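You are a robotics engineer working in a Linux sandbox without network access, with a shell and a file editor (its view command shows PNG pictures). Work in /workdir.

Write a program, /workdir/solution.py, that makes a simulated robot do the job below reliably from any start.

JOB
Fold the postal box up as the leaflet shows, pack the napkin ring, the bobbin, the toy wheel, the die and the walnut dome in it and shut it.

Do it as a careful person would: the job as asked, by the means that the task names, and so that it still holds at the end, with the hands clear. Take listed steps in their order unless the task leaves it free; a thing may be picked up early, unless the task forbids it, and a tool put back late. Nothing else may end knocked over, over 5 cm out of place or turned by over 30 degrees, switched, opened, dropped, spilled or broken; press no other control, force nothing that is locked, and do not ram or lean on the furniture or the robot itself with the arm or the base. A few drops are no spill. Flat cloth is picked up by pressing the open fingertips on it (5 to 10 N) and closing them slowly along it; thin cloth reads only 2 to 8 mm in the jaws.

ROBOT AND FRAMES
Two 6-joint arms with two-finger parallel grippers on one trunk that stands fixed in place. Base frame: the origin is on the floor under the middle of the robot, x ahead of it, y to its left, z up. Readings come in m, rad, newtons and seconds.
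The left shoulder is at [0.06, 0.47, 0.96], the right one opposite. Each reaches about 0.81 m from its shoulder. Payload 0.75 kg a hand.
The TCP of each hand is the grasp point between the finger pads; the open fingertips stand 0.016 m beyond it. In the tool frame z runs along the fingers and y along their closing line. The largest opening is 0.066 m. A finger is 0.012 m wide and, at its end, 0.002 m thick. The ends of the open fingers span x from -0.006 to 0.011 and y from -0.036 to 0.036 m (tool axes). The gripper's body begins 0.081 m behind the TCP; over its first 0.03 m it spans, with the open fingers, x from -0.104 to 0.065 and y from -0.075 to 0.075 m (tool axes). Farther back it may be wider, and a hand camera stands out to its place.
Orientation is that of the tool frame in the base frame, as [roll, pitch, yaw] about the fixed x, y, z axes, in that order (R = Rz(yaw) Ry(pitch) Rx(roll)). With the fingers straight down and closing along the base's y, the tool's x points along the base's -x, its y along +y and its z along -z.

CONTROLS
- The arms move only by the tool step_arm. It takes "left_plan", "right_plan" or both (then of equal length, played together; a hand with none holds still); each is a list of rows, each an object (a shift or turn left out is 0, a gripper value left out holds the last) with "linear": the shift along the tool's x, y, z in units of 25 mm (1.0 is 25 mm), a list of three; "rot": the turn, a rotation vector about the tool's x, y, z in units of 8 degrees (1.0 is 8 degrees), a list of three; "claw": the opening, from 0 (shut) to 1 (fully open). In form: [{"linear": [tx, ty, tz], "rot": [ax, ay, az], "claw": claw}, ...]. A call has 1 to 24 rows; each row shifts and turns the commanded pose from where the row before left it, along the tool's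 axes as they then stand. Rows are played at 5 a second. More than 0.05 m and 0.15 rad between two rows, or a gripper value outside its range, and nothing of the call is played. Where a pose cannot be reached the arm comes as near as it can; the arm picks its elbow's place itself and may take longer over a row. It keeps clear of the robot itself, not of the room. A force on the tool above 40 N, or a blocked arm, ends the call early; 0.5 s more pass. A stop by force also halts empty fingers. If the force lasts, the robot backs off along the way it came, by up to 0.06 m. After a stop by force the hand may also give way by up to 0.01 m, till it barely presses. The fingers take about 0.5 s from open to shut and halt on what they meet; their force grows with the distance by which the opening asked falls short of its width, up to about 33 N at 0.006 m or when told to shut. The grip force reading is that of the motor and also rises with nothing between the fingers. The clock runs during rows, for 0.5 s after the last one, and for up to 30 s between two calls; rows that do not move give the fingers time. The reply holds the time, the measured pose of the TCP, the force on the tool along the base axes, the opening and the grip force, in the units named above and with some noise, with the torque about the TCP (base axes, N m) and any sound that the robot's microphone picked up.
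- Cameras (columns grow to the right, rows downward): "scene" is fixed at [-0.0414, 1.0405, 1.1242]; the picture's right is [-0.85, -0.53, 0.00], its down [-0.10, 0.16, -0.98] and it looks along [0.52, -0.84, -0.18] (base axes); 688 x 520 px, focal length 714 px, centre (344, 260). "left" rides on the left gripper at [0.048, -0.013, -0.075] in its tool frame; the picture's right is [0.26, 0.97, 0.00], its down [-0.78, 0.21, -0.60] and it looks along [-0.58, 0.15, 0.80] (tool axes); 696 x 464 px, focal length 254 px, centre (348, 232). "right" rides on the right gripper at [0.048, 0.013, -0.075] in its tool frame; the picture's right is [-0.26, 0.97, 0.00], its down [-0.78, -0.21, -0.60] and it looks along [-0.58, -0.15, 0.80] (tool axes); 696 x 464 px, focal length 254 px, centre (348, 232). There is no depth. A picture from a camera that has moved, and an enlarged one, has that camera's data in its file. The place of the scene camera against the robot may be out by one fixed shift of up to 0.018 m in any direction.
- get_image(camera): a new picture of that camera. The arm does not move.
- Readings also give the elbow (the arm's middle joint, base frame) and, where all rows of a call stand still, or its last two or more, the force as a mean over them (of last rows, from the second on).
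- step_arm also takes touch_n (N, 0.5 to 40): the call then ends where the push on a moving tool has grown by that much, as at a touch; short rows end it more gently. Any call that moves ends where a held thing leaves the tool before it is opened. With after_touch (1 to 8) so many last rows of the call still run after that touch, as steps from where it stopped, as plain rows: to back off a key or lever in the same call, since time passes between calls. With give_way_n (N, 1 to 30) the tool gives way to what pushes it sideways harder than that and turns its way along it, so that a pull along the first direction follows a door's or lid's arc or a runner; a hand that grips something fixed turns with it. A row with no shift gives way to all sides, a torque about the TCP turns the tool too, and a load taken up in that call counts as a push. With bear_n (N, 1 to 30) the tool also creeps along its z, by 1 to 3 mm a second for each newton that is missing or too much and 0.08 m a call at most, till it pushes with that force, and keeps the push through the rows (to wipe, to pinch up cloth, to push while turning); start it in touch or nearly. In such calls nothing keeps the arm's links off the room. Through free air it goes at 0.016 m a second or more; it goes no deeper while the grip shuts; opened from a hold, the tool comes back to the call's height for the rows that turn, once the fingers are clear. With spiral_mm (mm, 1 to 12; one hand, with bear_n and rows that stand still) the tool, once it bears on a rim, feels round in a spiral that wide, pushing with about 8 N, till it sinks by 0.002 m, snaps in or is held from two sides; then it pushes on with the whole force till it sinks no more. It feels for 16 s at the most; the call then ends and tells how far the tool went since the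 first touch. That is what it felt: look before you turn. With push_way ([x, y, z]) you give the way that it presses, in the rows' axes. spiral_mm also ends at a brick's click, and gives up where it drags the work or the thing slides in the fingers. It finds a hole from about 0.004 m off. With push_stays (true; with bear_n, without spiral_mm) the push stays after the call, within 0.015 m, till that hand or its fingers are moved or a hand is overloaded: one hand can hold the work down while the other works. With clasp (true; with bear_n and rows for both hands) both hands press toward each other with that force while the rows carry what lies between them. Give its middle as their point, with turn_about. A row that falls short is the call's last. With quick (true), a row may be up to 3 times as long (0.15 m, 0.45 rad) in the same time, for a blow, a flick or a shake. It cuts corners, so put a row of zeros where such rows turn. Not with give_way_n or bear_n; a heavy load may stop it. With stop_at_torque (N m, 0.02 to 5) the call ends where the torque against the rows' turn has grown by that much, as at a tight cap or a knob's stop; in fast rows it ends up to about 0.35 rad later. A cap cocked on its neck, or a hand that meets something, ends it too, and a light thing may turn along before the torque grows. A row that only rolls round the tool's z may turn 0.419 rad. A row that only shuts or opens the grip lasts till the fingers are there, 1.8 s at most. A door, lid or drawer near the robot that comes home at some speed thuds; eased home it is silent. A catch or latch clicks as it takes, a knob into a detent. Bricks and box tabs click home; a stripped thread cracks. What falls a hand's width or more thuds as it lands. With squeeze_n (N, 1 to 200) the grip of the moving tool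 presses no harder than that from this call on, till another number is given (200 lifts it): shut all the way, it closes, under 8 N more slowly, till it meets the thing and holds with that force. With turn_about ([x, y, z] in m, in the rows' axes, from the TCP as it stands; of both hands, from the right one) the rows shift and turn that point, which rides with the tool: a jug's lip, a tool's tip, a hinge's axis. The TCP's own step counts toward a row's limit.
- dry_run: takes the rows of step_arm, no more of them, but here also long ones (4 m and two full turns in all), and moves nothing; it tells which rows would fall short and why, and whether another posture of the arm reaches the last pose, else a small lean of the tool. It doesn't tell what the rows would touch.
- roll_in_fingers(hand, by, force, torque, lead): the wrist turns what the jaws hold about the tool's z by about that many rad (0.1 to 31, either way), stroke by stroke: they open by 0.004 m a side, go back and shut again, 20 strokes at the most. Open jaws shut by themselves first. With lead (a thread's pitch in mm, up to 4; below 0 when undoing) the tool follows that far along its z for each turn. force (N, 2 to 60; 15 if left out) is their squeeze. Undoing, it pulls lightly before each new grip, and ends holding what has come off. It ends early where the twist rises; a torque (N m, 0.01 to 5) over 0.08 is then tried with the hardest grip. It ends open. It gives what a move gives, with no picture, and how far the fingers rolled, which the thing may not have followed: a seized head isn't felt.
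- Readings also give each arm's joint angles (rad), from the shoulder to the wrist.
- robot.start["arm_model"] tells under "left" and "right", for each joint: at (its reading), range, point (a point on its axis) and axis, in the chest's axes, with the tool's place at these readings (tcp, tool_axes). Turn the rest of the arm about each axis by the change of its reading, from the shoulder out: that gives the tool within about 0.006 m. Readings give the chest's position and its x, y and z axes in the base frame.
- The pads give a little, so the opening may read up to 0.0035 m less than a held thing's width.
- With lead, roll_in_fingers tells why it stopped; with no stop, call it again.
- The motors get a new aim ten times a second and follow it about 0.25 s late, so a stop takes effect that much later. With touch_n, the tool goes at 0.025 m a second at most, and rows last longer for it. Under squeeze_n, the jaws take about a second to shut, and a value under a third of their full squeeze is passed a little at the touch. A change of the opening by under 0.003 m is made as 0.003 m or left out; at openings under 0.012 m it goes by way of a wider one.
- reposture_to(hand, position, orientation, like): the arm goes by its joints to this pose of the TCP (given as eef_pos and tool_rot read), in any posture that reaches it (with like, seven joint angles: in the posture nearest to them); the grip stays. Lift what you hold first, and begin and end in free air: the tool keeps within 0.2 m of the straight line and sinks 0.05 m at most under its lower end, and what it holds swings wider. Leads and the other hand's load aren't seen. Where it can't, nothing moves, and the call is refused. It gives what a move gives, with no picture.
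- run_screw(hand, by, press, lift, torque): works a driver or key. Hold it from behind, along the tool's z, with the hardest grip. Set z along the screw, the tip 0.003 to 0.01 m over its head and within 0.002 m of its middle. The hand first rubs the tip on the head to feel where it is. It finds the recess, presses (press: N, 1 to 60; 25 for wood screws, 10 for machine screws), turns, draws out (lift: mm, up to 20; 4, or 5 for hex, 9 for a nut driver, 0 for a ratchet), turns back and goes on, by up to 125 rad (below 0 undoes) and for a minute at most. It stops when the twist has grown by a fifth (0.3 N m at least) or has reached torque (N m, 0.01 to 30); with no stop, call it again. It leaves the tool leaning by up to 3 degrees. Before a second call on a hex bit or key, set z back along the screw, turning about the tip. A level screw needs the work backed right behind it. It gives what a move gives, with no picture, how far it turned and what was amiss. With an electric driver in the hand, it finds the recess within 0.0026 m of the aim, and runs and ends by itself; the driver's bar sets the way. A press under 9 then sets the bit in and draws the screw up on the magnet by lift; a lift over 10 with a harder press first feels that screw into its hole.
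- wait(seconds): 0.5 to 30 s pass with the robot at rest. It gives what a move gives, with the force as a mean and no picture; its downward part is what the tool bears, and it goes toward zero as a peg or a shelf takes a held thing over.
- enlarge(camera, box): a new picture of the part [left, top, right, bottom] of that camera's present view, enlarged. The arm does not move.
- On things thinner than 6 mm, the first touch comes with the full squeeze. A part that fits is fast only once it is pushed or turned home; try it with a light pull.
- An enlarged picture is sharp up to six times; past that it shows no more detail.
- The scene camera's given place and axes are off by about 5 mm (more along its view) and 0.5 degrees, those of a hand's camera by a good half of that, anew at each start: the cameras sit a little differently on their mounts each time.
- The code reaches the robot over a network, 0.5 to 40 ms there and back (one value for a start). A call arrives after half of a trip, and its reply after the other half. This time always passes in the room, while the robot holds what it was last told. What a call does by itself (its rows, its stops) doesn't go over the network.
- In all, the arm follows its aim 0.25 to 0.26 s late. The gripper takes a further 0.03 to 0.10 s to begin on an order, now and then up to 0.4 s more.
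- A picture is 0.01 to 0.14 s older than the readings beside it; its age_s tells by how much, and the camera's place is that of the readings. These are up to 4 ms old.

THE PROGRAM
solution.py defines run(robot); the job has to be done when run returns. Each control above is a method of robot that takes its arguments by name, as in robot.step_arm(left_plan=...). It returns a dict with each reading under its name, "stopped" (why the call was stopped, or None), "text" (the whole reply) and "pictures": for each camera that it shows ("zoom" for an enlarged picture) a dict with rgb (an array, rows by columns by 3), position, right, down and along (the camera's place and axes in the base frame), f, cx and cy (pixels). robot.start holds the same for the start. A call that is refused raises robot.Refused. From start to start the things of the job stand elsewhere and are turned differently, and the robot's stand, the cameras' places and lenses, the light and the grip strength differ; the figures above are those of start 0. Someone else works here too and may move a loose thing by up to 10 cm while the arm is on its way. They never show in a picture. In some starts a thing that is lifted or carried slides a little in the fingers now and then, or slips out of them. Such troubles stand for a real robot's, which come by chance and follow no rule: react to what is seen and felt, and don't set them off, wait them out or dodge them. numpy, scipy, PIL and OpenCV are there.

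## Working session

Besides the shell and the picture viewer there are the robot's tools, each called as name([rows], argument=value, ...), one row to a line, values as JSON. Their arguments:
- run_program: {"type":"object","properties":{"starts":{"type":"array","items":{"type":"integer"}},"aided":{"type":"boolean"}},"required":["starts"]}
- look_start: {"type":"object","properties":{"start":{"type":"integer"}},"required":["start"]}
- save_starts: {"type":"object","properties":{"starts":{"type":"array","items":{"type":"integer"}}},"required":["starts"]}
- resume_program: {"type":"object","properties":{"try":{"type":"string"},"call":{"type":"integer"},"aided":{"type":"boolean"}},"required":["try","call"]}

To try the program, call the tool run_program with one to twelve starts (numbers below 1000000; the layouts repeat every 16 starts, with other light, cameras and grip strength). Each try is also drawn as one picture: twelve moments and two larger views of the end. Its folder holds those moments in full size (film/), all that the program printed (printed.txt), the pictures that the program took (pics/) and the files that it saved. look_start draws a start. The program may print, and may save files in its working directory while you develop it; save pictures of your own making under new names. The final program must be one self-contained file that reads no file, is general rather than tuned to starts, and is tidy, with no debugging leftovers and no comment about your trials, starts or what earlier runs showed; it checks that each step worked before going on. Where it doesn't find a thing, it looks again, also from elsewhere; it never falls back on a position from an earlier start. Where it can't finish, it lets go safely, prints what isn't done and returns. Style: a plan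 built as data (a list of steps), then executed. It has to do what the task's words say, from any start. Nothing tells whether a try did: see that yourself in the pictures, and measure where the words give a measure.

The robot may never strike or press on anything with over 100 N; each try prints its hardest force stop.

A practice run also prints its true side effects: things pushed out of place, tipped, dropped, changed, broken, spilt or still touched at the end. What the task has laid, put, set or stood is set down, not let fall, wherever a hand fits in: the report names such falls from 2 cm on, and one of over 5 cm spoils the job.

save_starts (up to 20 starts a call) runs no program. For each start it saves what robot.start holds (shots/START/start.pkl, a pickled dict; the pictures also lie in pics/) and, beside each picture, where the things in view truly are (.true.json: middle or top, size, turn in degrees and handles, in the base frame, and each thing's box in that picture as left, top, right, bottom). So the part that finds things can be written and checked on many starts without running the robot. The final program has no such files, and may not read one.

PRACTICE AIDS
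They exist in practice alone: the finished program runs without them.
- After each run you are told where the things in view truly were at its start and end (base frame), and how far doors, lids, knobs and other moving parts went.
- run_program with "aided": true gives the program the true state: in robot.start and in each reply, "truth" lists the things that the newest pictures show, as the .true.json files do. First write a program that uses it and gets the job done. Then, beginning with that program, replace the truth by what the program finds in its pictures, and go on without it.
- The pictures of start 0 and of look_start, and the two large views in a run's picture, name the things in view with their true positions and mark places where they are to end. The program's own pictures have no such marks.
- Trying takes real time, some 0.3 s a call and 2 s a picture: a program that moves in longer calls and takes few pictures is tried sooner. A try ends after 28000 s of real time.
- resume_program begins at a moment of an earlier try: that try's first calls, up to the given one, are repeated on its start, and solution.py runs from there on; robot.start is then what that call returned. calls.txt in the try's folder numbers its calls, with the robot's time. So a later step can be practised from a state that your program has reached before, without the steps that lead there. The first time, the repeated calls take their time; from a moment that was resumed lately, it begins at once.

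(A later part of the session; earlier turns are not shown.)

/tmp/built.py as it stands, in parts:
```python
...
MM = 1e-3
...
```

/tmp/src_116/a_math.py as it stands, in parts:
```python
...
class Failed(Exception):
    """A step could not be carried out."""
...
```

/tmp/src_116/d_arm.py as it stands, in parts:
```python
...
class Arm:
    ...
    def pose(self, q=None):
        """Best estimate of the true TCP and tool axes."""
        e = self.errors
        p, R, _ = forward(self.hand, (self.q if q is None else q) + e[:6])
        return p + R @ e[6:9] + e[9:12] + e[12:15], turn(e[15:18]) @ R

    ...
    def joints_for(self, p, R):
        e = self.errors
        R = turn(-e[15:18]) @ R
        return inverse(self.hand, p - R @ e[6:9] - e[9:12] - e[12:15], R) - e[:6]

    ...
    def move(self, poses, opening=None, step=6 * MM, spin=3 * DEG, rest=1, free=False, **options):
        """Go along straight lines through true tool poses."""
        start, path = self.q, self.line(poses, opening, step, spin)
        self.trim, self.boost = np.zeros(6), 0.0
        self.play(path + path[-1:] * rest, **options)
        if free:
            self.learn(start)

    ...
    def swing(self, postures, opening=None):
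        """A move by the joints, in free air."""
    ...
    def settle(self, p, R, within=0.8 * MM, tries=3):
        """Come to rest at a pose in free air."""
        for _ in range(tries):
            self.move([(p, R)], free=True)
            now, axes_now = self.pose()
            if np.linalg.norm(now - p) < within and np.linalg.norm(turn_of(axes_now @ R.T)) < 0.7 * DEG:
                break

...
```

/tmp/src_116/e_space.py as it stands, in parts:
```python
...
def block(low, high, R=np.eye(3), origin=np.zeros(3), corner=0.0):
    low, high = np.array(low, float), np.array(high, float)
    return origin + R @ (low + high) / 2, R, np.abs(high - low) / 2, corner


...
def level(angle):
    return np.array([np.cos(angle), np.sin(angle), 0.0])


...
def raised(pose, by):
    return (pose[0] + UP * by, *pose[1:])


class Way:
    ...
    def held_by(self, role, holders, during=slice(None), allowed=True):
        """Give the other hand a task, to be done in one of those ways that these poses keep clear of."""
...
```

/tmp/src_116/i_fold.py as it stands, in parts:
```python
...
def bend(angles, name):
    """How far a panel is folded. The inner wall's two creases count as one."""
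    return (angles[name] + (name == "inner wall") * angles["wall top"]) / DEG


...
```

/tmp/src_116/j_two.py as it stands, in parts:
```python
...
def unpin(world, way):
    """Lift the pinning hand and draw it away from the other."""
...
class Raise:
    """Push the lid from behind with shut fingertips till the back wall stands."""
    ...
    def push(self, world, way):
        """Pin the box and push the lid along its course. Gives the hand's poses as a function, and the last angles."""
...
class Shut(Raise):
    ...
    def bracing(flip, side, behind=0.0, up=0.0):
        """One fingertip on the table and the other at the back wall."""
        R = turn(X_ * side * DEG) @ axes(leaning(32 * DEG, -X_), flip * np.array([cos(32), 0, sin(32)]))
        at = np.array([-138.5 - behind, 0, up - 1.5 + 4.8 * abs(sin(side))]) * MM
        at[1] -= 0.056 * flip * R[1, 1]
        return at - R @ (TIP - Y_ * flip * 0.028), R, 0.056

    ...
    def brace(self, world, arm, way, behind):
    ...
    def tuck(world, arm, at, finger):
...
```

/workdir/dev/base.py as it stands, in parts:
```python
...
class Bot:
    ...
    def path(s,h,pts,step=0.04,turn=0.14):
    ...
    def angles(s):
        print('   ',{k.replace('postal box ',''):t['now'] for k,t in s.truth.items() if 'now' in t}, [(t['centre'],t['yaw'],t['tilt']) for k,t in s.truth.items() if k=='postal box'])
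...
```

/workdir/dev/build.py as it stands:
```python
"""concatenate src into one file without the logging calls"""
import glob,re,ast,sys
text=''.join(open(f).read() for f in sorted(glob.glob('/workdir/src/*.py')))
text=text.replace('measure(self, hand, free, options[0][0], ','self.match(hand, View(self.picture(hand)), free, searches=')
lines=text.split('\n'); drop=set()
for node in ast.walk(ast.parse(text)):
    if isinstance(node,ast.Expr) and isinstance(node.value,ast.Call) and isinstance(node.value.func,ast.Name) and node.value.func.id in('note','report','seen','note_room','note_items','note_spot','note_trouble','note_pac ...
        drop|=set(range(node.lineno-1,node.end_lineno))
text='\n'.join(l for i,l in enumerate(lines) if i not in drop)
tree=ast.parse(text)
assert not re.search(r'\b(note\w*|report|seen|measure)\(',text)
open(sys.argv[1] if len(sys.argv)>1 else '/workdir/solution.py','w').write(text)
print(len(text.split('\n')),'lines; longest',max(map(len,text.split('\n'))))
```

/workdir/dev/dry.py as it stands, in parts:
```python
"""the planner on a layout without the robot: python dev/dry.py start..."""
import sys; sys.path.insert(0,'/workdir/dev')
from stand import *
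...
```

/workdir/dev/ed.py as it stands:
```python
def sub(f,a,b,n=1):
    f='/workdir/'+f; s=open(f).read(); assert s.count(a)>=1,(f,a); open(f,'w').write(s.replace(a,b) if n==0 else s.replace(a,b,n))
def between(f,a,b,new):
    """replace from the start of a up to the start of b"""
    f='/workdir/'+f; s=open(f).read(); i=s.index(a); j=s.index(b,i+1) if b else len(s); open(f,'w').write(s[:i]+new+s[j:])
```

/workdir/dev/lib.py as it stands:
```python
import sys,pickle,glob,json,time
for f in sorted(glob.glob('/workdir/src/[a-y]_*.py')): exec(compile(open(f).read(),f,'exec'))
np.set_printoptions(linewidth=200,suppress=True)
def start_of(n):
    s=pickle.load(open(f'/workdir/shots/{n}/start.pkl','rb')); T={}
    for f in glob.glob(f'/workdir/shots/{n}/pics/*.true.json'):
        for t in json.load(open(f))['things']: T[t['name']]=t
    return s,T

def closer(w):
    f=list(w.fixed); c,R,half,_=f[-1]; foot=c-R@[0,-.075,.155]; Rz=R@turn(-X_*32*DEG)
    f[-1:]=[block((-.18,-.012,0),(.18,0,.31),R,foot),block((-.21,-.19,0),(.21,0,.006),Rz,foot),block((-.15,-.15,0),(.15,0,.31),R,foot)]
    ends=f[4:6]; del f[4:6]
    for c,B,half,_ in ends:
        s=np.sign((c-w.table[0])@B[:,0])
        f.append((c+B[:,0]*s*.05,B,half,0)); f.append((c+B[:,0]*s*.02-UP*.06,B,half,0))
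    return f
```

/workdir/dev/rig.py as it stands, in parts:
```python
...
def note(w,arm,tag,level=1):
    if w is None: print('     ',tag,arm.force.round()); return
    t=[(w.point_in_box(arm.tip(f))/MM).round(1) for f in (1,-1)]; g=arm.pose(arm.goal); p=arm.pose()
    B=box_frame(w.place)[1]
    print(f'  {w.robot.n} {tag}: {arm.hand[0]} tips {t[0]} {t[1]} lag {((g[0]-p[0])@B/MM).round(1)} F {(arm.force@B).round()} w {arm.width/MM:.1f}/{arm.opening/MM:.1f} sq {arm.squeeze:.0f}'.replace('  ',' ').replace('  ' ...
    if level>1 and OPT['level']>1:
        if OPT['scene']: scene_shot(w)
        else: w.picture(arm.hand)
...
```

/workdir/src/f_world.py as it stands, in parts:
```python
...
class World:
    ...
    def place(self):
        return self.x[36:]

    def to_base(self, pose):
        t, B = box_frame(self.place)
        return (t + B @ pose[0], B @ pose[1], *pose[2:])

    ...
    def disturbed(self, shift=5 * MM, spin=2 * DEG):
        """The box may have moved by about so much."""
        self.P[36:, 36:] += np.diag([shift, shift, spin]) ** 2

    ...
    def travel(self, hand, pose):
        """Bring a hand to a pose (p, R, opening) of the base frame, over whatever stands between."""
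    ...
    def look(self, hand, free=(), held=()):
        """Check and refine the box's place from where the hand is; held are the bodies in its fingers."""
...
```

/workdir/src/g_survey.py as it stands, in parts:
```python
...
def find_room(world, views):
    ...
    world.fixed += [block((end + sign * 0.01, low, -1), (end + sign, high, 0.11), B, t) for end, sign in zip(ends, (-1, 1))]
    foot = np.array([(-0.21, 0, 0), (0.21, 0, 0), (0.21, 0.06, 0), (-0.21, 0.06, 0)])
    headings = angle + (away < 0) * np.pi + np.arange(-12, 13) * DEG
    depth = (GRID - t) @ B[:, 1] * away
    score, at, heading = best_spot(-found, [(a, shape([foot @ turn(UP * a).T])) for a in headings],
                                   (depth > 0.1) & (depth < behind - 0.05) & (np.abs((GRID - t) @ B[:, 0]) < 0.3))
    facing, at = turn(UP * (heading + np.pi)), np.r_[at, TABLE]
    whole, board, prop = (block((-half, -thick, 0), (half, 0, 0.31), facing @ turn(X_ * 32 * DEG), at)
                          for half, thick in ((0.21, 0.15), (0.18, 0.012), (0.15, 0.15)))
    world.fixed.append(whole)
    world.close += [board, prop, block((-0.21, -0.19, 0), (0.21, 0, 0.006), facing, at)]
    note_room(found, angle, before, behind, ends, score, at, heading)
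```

```bash
cd /workdir; python - <<'E'
import sys; sys.path.insert(0,'/workdir/dev'); from ed import *
sub('src/g_survey.py','(0.18, 0.012)','(0.195, 0.012)')
sub('dev/lib.py','block((-.18,-.012,0),(.18,0,.31),R,foot)','block((-.195,-.012,0),(.195,0,.31),R,foot)')
E
python dev/att.py 115 | cut -c1-200; python dev/att.py 116 | cut -c1-200; sed -n 436,673p src/j_two.py
```

```text
115_start29   2  1  1  1  1  1  1  1  1  1  2  1  1  1  1  2  1  2  0  1  1  1  1  1  1  1  1  1  1  0  0
115_start31   2  1  1  2  1  1  1  1  1  1  2  1  2  2  1  3  0  3  1  1  1  1  1  1  1  1  1  1  1  0  0
115_start34   1  1  1  1  1  1  1  1  1  1  2  1  1  1  1  2  1  2  1  1  1  1  1  1  1  1  1  1  1  0  0
115_start35   1  1  1  1  1  1  1  1  1  1  2  1  1  1  1  2  1  2  0  1  1  1  1  1  1  1  1  1  1  0  0
115_start37   1  1  1  2  1  1  1  1  1  1  2  1  2  1  1  3  0  2  0  1  1  1  1  1  1  1  1  1  1  0  0
115_start38   2  1  1  1  1  1  1  1  1  1  2  1  2  1  1  2  0  2  0  1  1  1  1  1  1  1  1  1  1  0  0
115_start39   1  1  1  1  1  1  1  1  1  1  2  1  2  2  1  2  0  2  0  1  1  1  1  1  1  1  1  1  1  0  0
115_start40   1  1  1  2  1  1  1  1  1  1  1  1  2  2  1  3  0  3  1  1  1  1  1  1  1  1  1  1  1  0  0
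115_start46   1  1  1  3  1  1  1  1  1  1  1  1  1  1  1  2  0  2  1  1  1  1  1  1  1  1  1  1  1  0  0
115_start48   3  0  1  2  1  1  1  1  1  1  2  1  1  1  1  2  0  2  1  1  1  1  1  1  1  1  1  1  1  0  0
              0  1  2  3  4  5  6  7  8  9 10 11 12 13 14 15 16 17 18 19 20 21 22 23 24 25 26 27 28 29
116_start36   1  1  1  2  1  1  1  1  1  1  2  1  2  1  1  2  1  2  0  1  0  1  1  1  1  1  1  1  1  0  0
116_start41   1  1  1  1  1  1  1  1  1  1  2  0  1  1  1  4  0  2  0  1  1  1  1  1  1  1  1  1  1  0  0
116_start42  
116_start43   1  1  1  1  1  1  1  1  1  1  2  1  1  1  1  2  0  2  0  1  0  1  1  0  0
116_start44   1  1  1  2  1  1  1  1  1  1  2  1  2  1  1  3  0  2  0  4  0  1  1  1  1  1  1  1  1  0  0
116_start45   2  1  1  1  1  1  1  1  1  1  2  1  2  1  1  2  0  2  1  1  1  1  1  1  1  1  1  1  1  0  0
116_start47   2  1  1  2  1  1  1  1  1  1  2  1  1  1  1  3  0  3  0  1  0  1  1  1  1  1  1  1  1  0  0
116_start49   1  1  1  1  1  1  1  1  1  1  2  1  2  1  1  4  1  2  0  1  1  1  1  1  1  1  1  1  1  0  0
116_start50   2  0  1  1  1  1  1  1  1  1  2  1  2  1  1  2  0  2  1  2  1  1  1  1  1  1  1  1  1  0  0
116_start55   1  1  1  2  1  1  1  1  1  1  2  1  2  1  1  4  0  4  0  1  1  1  1  1  1  1  1  1  1  0  0
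116_start56   1  1  1  2  2  1  1  1  1  1  2  1  1  1  1  3  0  2  0  2  0  1  1  0
116_start62   1  1  2  2  1  1  1  1  1  1  1  1  2  2  1  2  0  2  1  1  1  1  1  1  1  1  1  1  1  0  0
              0  1  2  3  4  5  6  7  8  9 10 11 12 13 14 15 16 17 18 19 20 21 22 23 24 25 26 27 28 29
class Raise:
    """Push the lid from behind with shut fingertips till the back wall stands."""

    tries = 5
    what = "raise the back wall"
    panels = ["back wall", "lid"]

    def done(self, world):
        return lid_height(world.angles) > 75 and bend(world.angles, "back wall") > 22

    def result(self, angles):
        return {**angles, "back wall": 34 * DEG, "lid": 0.0}

    @staticmethod
    def pose(back, lid, flip, side, lean, off=0.0):
        """The pose that holds the lid at these angles, or stays so many mm behind it."""
        E, t = panel_frames({"back wall": back * DEG, "lid": lid * DEG})["lid"]
        slope, inset = min(lean - (11.5 if flip < 0 else 20), 90 - back - lid), np.interp(back + lid, (100, 140), (28, 95))
        at = E @ (-292.4, 0, -1.5) * MM + t + (inset * np.array([sin(slope), 0, -cos(slope)]) - off * X_) * MM
        R = turn(X_ * side * DEG) @ axes(leaning(lean * DEG, -X_), flip * Y_)
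        return at - R @ (TIP - X_ * flip * 4.8 * MM), R, 6 * MM

    @staticmethod
    def course(angles):
        """The back wall's and the lid's angles along the way."""
        back, lid = bend(angles, "back wall"), bend(angles, "lid")
        return np.linspace((back, lid), (88, max(lid, 11) + 10 * (lid > 20)), int((88 - back) / 5) + 2)

    def swings(self, angles, course, leans):
        """The hand's figures, poses and cost for each way to push the lid along a course."""
        for hand in product((1, -1), (0, 15, -15, 28, -28), leans):
            first = self.pose(*course[0], *hand, 32)
            poses = [raised(first, 0.05), first, *(self.pose(*step, *hand) for step in course[::-4][::-1])]
            yield hand, poses, (hand[1] / 55) ** 2 + (hand[2] < leans[0]) * 0.15 + (hand[0] > 0) * 0.1

    @staticmethod
    def passed(angles, course):
        return [solid for back, lid in course[::-4]
                for solid in panel_solids({**angles, "back wall": back * DEG, "lid": lid * DEG}, 10 * MM)]

    def ways(self, angles):
        course, solids = self.course(angles), panel_solids(angles, 6 * MM)
        holders = pins([(0, 0, 1.5), (25, 0, 1.5)], self.passed(angles, course), panel_solids(angles, 4 * MM))
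        ways = [Way(poses, cost, [(-0.08, 0, 0), (0.08, 0, 0)], figures=hand)
                for hand, poses, cost in self.swings(angles, course, (34, 24))]
        return [way.held_by("back", holders) for way in ways if way.room(solids) > 0]

    def push(self, world, way):
        """Pin the box and push the lid along its course. Gives the hand's poses as a function, and the last angles."""
        arm = world.arms[way.hand]

        def at(step, off=0.0):
            return world.to_base(self.pose(*step, *way.figures, off))

        course = self.course(world.angles)
        take_places(world, way, raised(at(course[0], 32), 0.05), 22)
        arm.move([at(course[0], 32)], step=10 * MM, free=True)
        for part in np.array_split(course, 2):
            arm.move([at(step) for step in part], step=16 * MM, rest=0)
            note(world, arm, f"swing {part[-1].round()}", 2)
        return at, course[-1]

    def do(self, world, way):
        arm, (at, last) = world.arms[way.hand], self.push(world, way)
        back = np.linspace(last, (42, 0), 9)[1:]
        arm.move([at(step) for step in back] + [at(back[-1], 15), raised(at(back[-1], 15), 0.05)], step=20 * MM)
        unpin(world, way.holders[0])
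        world.angles = self.result(world.angles)
        world.disturbed()
        world.inspect(arm.hand, self.panels)


class Shut(Raise):
    """Lay the lid over, brace the box from behind, and tuck the flap in. Its spring is what holds the lid."""

    what = "shut the lid"
    LEVEL = np.linspace((88, 48), (88, 70), 6)[1:]              # the lid's way on once the box is no longer pinned

    def done(self, world):
        return lid_height(world.angles) < 76 and bend(world.angles, "back wall") > 70

    def result(self, angles):
        return {**angles, **dict.fromkeys(["back wall", "lid", "lid flap"], 90 * DEG)}

    @staticmethod
    def laid(angles):
        """Whether the lid has been laid over before. Pushed again, it would bring its wings down behind the ears."""
        return bend(angles, "lid") > 27

    def course(self, angles):
        rising = Raise.course(angles)
        if self.laid(angles):
            return rising * [1, 0] + [0, bend(angles, "lid")]
        return np.vstack([rising, np.linspace(rising[-1], (88, 48), 8)[1:]])

    @staticmethod
    def bracing(flip, side, behind=0.0, up=0.0):
        """One fingertip on the table and the other at the back wall."""
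        R = turn(X_ * side * DEG) @ axes(leaning(32 * DEG, -X_), flip * np.array([cos(32), 0, sin(32)]))
        at = np.array([-138.5 - behind, 0, up - 1.5 + 4.8 * abs(sin(side))]) * MM
        at[1] -= 0.056 * flip * R[1, 1]
        return at - R @ (TIP - Y_ * flip * 0.028), R, 0.056

    @staticmethod
    def tucking(flip, lean, slope, beyond, off=0.0, dip=22.6, opening=52):
        """One fingertip on the lid, which has this slope, and the other before the flap, so far beyond its crease."""
        E, t = panel_frames({"back wall": 88 * DEG, "lid": (92 - slope) * DEG})["lid"]
        R = axes(E @ (sin(dip), 0, cos(dip)), flip * E @ (-cos(dip), 0, sin(dip))) @ turn(Y_ * lean * DEG)
        at = E @ (-244.4 - beyond, 0, -1.5 - off - 4.8 * abs(sin(lean))) * MM + t
        return at - R @ (TIP - Y_ * flip * opening * MM / 2), R, opening * MM

    @staticmethod
    def landing(slope, off=0.0):
        """The figures for tucking with which the hand stands upright over the lid."""
        return slope, 30, off, slope + 0.6, np.interp(slope, (22, 45), (52, 66))

    def ways(self, angles):
        course, solids, ways = self.course(angles), panel_solids(self.result(angles), 6 * MM), []
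        holders = pins([(83.2, v, 44.5) for v in (0, 35, -35)], self.passed(angles, course),
                       panel_solids(angles, 4 * MM, FRONT + NAMES[1:7]))
        first = self.landing(92 - course[-1, 1] if self.laid(angles) else 22, 4)
        tuckers = [Way([raised(self.tucking(*hand, *first), 0.04),
                        *(self.tucking(*hand, *at) for at in ((17, -5), (9, -5), (0, -5, 0, -6, 66), (17, 29)))],
                       (hand[1] / 55) ** 2, [(0.08, 0, 0)], figures=hand)
                   for hand in product((1, -1), range(-30, 31, 10))]
        for (hand, poses, cost), flip in product(self.swings(angles, course, (32,)), (1, -1)):
            n, brace = len(poses), (flip, hand[1] * 0.7)
            poses = [*poses, self.pose(*self.LEVEL[-1], *hand), self.bracing(*brace, 15, 50), self.bracing(*brace)]
            if self.laid(angles):
                n, poses = 3, [self.bracing(*brace, 35, 50), self.bracing(*brace, 35), poses[-1]]
            way = Way(poses, cost, [(-0.14, 0, 0), (0.08, 0, 0)], figures=hand, brace=brace)
            if way.room(solids) > 0:
                ways.append(way.held_by("back", holders, slice(n)).held_by("back", tuckers, slice(min(n, len(poses) - 1), None)))
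        return ways

    def do(self, world, way):
        arm, (holder, tucker), laid = world.arms[way.hand], way.holders, self.laid(world.angles)

        def tucking(*figures):
            return world.to_base(self.tucking(*tucker.figures, *figures))

        if laid:
            take_places(world, way, world.to_base(way.pose(0)), 22)
            self.brace(world, arm, way, 35)
            unpin(world, holder)
        else:
            at, _ = self.push(world, way)
            unpin(world, holder)
            arm.move([at(step) for step in self.LEVEL], step=6 * MM)
            note(world, arm, "level", 2)
        world.angles = {**world.angles, "back wall": 88 * DEG, "lid": world.angles["lid"] if laid else 70 * DEG}
        world.disturbed(3 * MM, DEG)
        slope = 92 - bend(world.angles, "lid")
        world.travel(tucker.hand, raised(tucking(*self.landing(slope, 4)), 0.04))
        world.look(tucker.hand, ["lid", "lid flap"])
        arm.other.move([raised(tucking(*self.landing(slope, 4)), 0.01)], step=10 * MM, free=True)
        arm.other.move([*(tucking(*self.landing(s)) for s in np.linspace(slope, 22, 5)), tucking(17, 29)], step=6 * MM)
        note(world, arm.other, "on lid", 2)
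        world.angles["lid"] = 75 * DEG
        if not laid:
            (p, R), forwards = arm.pose(arm.goal), level(world.place[2])
            arm.move([(p + UP * 0.015 - forwards * 0.008, R), (p + UP * 0.03 - forwards * 0.07, R)], step=12 * MM)
            arm.swing(arm.joints_for(*world.to_base(self.bracing(*way.brace, 15, 50))[:2]), 0.056)
            self.brace(world, arm, way, 12)
        self.tuck(world, arm.other, tucking, tucker.figures[0])
        p, R = arm.pose()
        arm.move([(p + UP * 0.006, R), (p + UP * 0.07 - level(world.place[2]) * 0.03, R)], step=12 * MM)
        world.rest(arm.hand)
        p, R = arm.other.pose()
        arm.other.move([(p + UP * 0.02, R)], step=3 * MM)
        note(world, arm.other, "off", 2)
        arm.other.move([(p + UP * 0.05 + level(world.place[2]) * 0.02, R)], step=8 * MM)
        world.angles = self.result(world.angles)
        world.disturbed()
        world.inspect(tucker.hand, self.panels)

    def brace(self, world, arm, way, behind):
        def at(*figures):
            return world.to_base(self.bracing(*way.brace, *figures))

        arm.move([at(behind, 7)], step=10 * MM, free=True)
        arm.settle(*at(behind - 10, 6)[:2], tries=1)
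        arm.move([at(2, 6), at()], step=3 * MM, rest=0)
        arm.bear(at(), 24, -way.brace[0])
        note(world, arm, "braced", 2)
        world.place[:] += level(world.place[2]) * (world.point_in_box(arm.tip(way.brace[0]))[0] + 0.0895)

    @staticmethod
    def tuck(world, arm, at, finger):
        back = -level(world.place[2])
        for beyond, force in (((24, 18, 13), 1), ((9, 5), 4), ((1, -2), 6), ((-5,), 7)):
            arm.trace([at(17, b) for b in beyond], finger, back * force - UP * 1.5, most=9)
            note(world, arm, f"tuck {beyond[-1]}")
        arm.insist(at(17, -5), finger, back * 7 - UP * 1.5)
        note(world, arm, "tucked", 2)
        for slopes in ((15, 13, 11), (9,)):
            arm.trace([at(slope, -5) for slope in slopes], finger, back * 7 - UP * 1.5, most=9)
        arm.insist(at(9, -5), finger, back * 7 - UP * 1.5)
        note(world, arm, "entered", 2)
        arm.trim = np.zeros(6)
        arm.trace([at(9, -5, 0, dip, opening) for dip, opening in ((21, 56), (18, 61), (14, 66), (9, 66), (4, 66))],
                  -finger, -UP * 2, most=4)
        note(world, arm, "clear", 2)
        for slopes in ((7, 5, 3), (2, 1)):
            arm.trace([at(slope, -5, 0, slope - 6, 66) for slope in slopes], -finger, -UP * 5, most=6)
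        arm.insist(at(1, -5, 0, -5, 66), -finger, -UP * 5)
        note(world, arm, "home", 2)


class Home:
    """Press the lid down till it is flush with the walls."""

    tries = 5
    what = "press the lid home"
    panels = ["back wall", "lid"]

    def done(self, world):
        return lid_height(world.angles) < 49 and bend(world.angles, "back wall") > 70

    def result(self, angles):
        return {**angles, "back wall": 90 * DEG, "lid": 90 * DEG}

    def ways(self, angles):
        return pins([(40, v, 42.5) for v in (0, 25, -25)], panel_solids(angles, 8 * MM), ())

    def do(self, world, way):
        arm = world.arms[way.hand]
        world.travel(arm.hand, world.to_base(way.pose(0)))
        pose = world.to_base(way.pose(1))
        arm.settle(*raised(pose, 38 * MM)[:2], tries=1)
        for heights in (range(32, 7, -4), (6, 3, 0)):
            arm.trace([raised(pose, up * MM) for up in heights], 0, -UP * 4, most=6)
        arm.insist(pose, 0, -UP * 4)
        note(world, arm, "home", 2)
        arm.move([raised(pose, 0.02), raised(pose, 0.06)])
        world.angles = self.result(world.angles)
        world.disturbed(2 * MM, DEG)
        world.inspect(arm.hand, self.panels)
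```

```bash
cd /workdir; python - <<'E'
import sys; sys.path.insert(0,'/workdir/dev'); from ed import *
f='src/j_two.py'
sub(f,'''    @staticmethod
    def laid(angles):
        """Whether the lid has been laid over before. Pushed again, it would bring its wings down behind the ears."""
        return bend(angles, "lid") > 27

    def course(self, angles):
        rising = Raise.course(angles)
        if self.laid(angles):
            return rising * [1, 0] + [0, bend(angles, "lid")]
        return''','''    def course(self, angles):
        rising = Raise.course(angles)
        return''')
sub(f,'''    @staticmethod
    def landing(slope, off=0.0):
        """The figures for tucking with which the hand stands upright over the lid."""
        return slope, 30, off, slope + 0.6, np.interp(slope, (22, 45), (52, 66))

''','')
sub(f,'''        first = self.landing(92 - course[-1, 1] if self.laid(angles) else 22, 4)
        tuckers = [Way([raised(self.tucking(*hand, *first), 0.04),''','''        tuckers = [Way([raised(self.tucking(*hand, 22, 30, 4), 0.04),''')
sub(f,'''            if self.laid(angles):
                n, poses = 3, [self.bracing(*brace, 35, 50), self.bracing(*brace, 35), poses[-1]]
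''','')
sub(f,'''.held_by("back", tuckers, slice(min(n, len(poses) - 1), None)))''','''.held_by("back", tuckers, slice(n, None)))''')
between(f,'''        arm, (holder, tucker), laid = world.arms[way.hand]''','''        self.tuck(world, arm.other, tucking''','''        arm, (holder, tucker) = world.arms[way.hand], way.holders

        def tucking(*figures):
            return world.to_base(self.tucking(*tucker.figures, *figures))

        if bend(world.angles, "lid") > 27:
            raise Failed("the lid hangs so far forward that its wings would come down behind the ears")
        at, _ = self.push(world, way)
        unpin(world, holder)
        arm.move([at(step) for step in self.LEVEL], step=6 * MM)
        note(world, arm, "level", 2)
        world.angles = {**world.angles, "back wall": 88 * DEG, "lid": 70 * DEG}
        world.disturbed(3 * MM, DEG)
        world.travel(tucker.hand, raised(tucking(22, 30, 4), 0.04))
        world.look(tucker.hand, ["lid", "lid flap"])
        arm.other.move([raised(tucking(22, 30, 4), 0.01)], step=10 * MM, free=True)
        arm.other.move([tucking(22, 30), tucking(17, 29)], step=6 * MM)
        note(world, arm.other, "on lid", 2)
        world.angles["lid"] = 75 * DEG
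        self.brace(world, arm, way)
''')
sub(f,'''    def brace(self, world, arm, way, behind):
        def at(*figures):
            return world.to_base(self.bracing(*way.brace, *figures))

        arm.move([at(behind, 7)], step=10 * MM, free=True)
        arm.settle(*at(behind - 10, 6)[:2], tries=1)
''','''    def brace(self, world, arm, way):
        def at(*figures):
            return world.to_base(self.bracing(*way.brace, *figures))

        (p, R), forwards = arm.pose(arm.goal), level(world.place[2])
        arm.move([(p + UP * 0.015 - forwards * 0.008, R), (p + UP * 0.03 - forwards * 0.07, R)], step=12 * MM)
        arm.swing(arm.joints_for(*at(15, 50)[:2]), 0.056)
        arm.move([at(12, 7)], step=10 * MM, free=True)
        arm.settle(*at(2, 6)[:2], tries=1)
''')
E
cat dev/ed.py; sed -n '/^class Shut/,/def tuck(/p' src/j_two.py | sed -n '30,95p'; sed -n 196,236p src/d_arm.py
```

```text
def sub(f,a,b,n=1):
    f='/workdir/'+f; s=open(f).read(); assert s.count(a)>=1,(f,a); open(f,'w').write(s.replace(a,b) if n==0 else s.replace(a,b,n))
def between(f,a,b,new):
    """replace from the start of a up to the start of b"""
    f='/workdir/'+f; s=open(f).read(); i=s.index(a); j=s.index(b,i+1) if b else len(s); open(f,'w').write(s[:i]+new+s[j:])
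        at = E @ (-244.4 - beyond, 0, -1.5 - off - 4.8 * abs(sin(lean))) * MM + t
        return at - R @ (TIP - Y_ * flip * opening * MM / 2), R, opening * MM

    def ways(self, angles):
        course, solids, ways = self.course(angles), panel_solids(self.result(angles), 6 * MM), []
        holders = pins([(83.2, v, 44.5) for v in (0, 35, -35)], self.passed(angles, course),
                       panel_solids(angles, 4 * MM, FRONT + NAMES[1:7]))
        tuckers = [Way([raised(self.tucking(*hand, 22, 30, 4), 0.04),
                        *(self.tucking(*hand, *at) for at in ((17, -5), (9, -5), (0, -5, 0, -6, 66), (17, 29)))],
                       (hand[1] / 55) ** 2, [(0.08, 0, 0)], figures=hand)
                   for hand in product((1, -1), range(-30, 31, 10))]
        for (hand, poses, cost), flip in product(self.swings(angles, course, (32,)), (1, -1)):
            n, brace = len(poses), (flip, hand[1] * 0.7)
            poses = [*poses, self.pose(*self.LEVEL[-1], *hand), self.bracing(*brace, 15, 50), self.bracing(*brace)]
            way = Way(poses, cost, [(-0.14, 0, 0), (0.08, 0, 0)], figures=hand, brace=brace)
            if way.room(solids) > 0:
                ways.append(way.held_by("back", holders, slice(n)).held_by("back", tuckers, slice(n, None)))
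        return ways

    def do(self, world, way):
        arm, (holder, tucker) = world.arms[way.hand], way.holders

        def tucking(*figures):
            return world.to_base(self.tucking(*tucker.figures, *figures))

        if bend(world.angles, "lid") > 27:
            raise Failed("the lid hangs so far forward that its wings would come down behind the ears")
        at, _ = self.push(world, way)
        unpin(world, holder)
        arm.move([at(step) for step in self.LEVEL], step=6 * MM)
        note(world, arm, "level", 2)
        world.angles = {**world.angles, "back wall": 88 * DEG, "lid": 70 * DEG}
        world.disturbed(3 * MM, DEG)
        world.travel(tucker.hand, raised(tucking(22, 30, 4), 0.04))
        world.look(tucker.hand, ["lid", "lid flap"])
        arm.other.move([raised(tucking(22, 30, 4), 0.01)], step=10 * MM, free=True)
        arm.other.move([tucking(22, 30), tucking(17, 29)], step=6 * MM)
        note(world, arm.other, "on lid", 2)
        world.angles["lid"] = 75 * DEG
        self.brace(world, arm, way)
        self.tuck(world, arm.other, tucking, tucker.figures[0])
        p, R = arm.pose()
        arm.move([(p + UP * 0.006, R), (p + UP * 0.07 - level(world.place[2]) * 0.03, R)], step=12 * MM)
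        world.rest(arm.hand)
        p, R = arm.other.pose()
        arm.other.move([(p + UP * 0.02, R)], step=3 * MM)
        note(world, arm.other, "off", 2)
        arm.other.move([(p + UP * 0.05 + level(world.place[2]) * 0.02, R)], step=8 * MM)
        world.angles = self.result(world.angles)
        world.disturbed()
        world.inspect(tucker.hand, self.panels)

    def brace(self, world, arm, way):
        def at(*figures):
            return world.to_base(self.bracing(*way.brace, *figures))

        (p, R), forwards = arm.pose(arm.goal), level(world.place[2])
        arm.move([(p + UP * 0.015 - forwards * 0.008, R), (p + UP * 0.03 - forwards * 0.07, R)], step=12 * MM)
        arm.swing(arm.joints_for(*at(15, 50)[:2]), 0.056)
        arm.move([at(12, 7)], step=10 * MM, free=True)
        arm.settle(*at(2, 6)[:2], tries=1)
        arm.move([at(2, 6), at()], step=3 * MM, rest=0)
        arm.bear(at(), 24, -way.brace[0])
        note(world, arm, "braced", 2)
        world.place[:] += level(world.place[2]) * (world.point_in_box(arm.tip(way.brace[0]))[0] + 0.0895)

    def line(self, poses, opening, step, spin):
        """Joint angles and openings along straight lines through poses, each (p, R) or (p, R, opening)."""
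        (p0, R0), o0, path = self.pose(self.goal), self.opening, []
        for p, R, *given in poses:
            o = given[0] if given else o0 if opening is None else opening
            w = turn_of(R0.T @ R)
            n = int(max(np.linalg.norm(p - p0) / step, np.linalg.norm(w) / spin)) + 1
            for t in np.arange(1, n + 1) / n:
                q = self.joints_for(p0 + (p - p0) * t, R0 @ turn(w * t))
                if np.isnan(q).any():
                    raise Failed(f"out of the {self.hand} arm's reach")
                path.append((q, o if t == 1 else o0 + (o - o0) * t))
            p0, R0, o0 = p, R, o
        return path

    def learn(self, start):
        """After a move in free air, share the miss out between the bias and the command that is on record."""
        if np.linalg.norm(self.pose(self.goal)[0] - self.pose()[0]) > 0.028:
            self.goal = self.q.copy()
            self.guess_command(self.lead)
            raise Failed(f"the {self.hand} arm fell short")
        (p, _, J), centre, lever = forward(self.hand, self.q), shoulder(self.hand), np.eye(6)
        lever[:3, 3:] = -skew(p - centre)
        H = np.c_[-np.linalg.lstsq(J, lever, rcond=0.01)[0], np.eye(6)]
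        moved = (np.abs(self.q - start) > 0.004) & (np.abs(self.sense) == 1)
        noise = np.array([1.5, 3, 3, 2.5, 2.5, 2.5]) * np.where(moved, 1e-3, 2e-3)
        gain = self.doubt @ H.T @ np.linalg.inv(H @ self.doubt @ H.T + np.diag(noise ** 2))
        shift, spin, bias = np.split(gain @ np.clip(self.goal - self.q, -0.03, 0.03), [3, 6])
        self.command = centre + shift + turn(spin) @ (self.command[0] - centre), turn(spin) @ self.command[1]
        self.doubt = self.doubt - gain @ H @ self.doubt + np.diag([0.1 * MM] * 3 + [3e-4] * 3 + [0] * 6) ** 2
        self.bias = self.bias + bias
        self.forget(0.1)

    def move(self, poses, opening=None, step=6 * MM, spin=3 * DEG, rest=1, free=False, **options):
        """Go along straight lines through true tool poses."""
        start, path = self.q, self.line(poses, opening, step, spin)
        self.trim, self.boost = np.zeros(6), 0.0
        self.play(path + path[-1:] * rest, **options)
        if free:
            self.learn(start)
```

```bash
cd /workdir; python - <<'E'
import sys; sys.path.insert(0,'/workdir/dev'); from ed import *
sub('src/j_two.py','arm.other.move([tucking(22, 30), tucking(17, 29)], step=6 * MM)','arm.other.move([tucking(22, 30)] * 5 + [tucking(17, 29)], step=6 * MM)')
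E
cp dev/sol_whole.py solution.py; cat solution.py; python dev/build.py /tmp/built.py; python -m pyflakes /tmp/built.py 2>&1 | head; timeout 400 python dev/dry.py 10
```

```text
import sys; sys.path.insert(0,'/workdir/dev')
from rig import *
def run(robot): whole(robot,maxfails=14)
3095 lines; longest 135
python3.13: No module named pyflakes
10 96s ptR12:1.2 pnR34:1.0 pbR42:0.7 D18 0 pdR42:0.5 D13 8 D16 11 D24 15 pwR34:0.5 D4 21 D8 23 PnR34:0.3 24 PbR34:0.4 25 PtR24:0.8 26 PdR42:0.5 27 pwR0:0.7 PwR24:0.6 28 low [(0.42, 23), (0.62, 10), (0.7, 21)]
  rss 243
```

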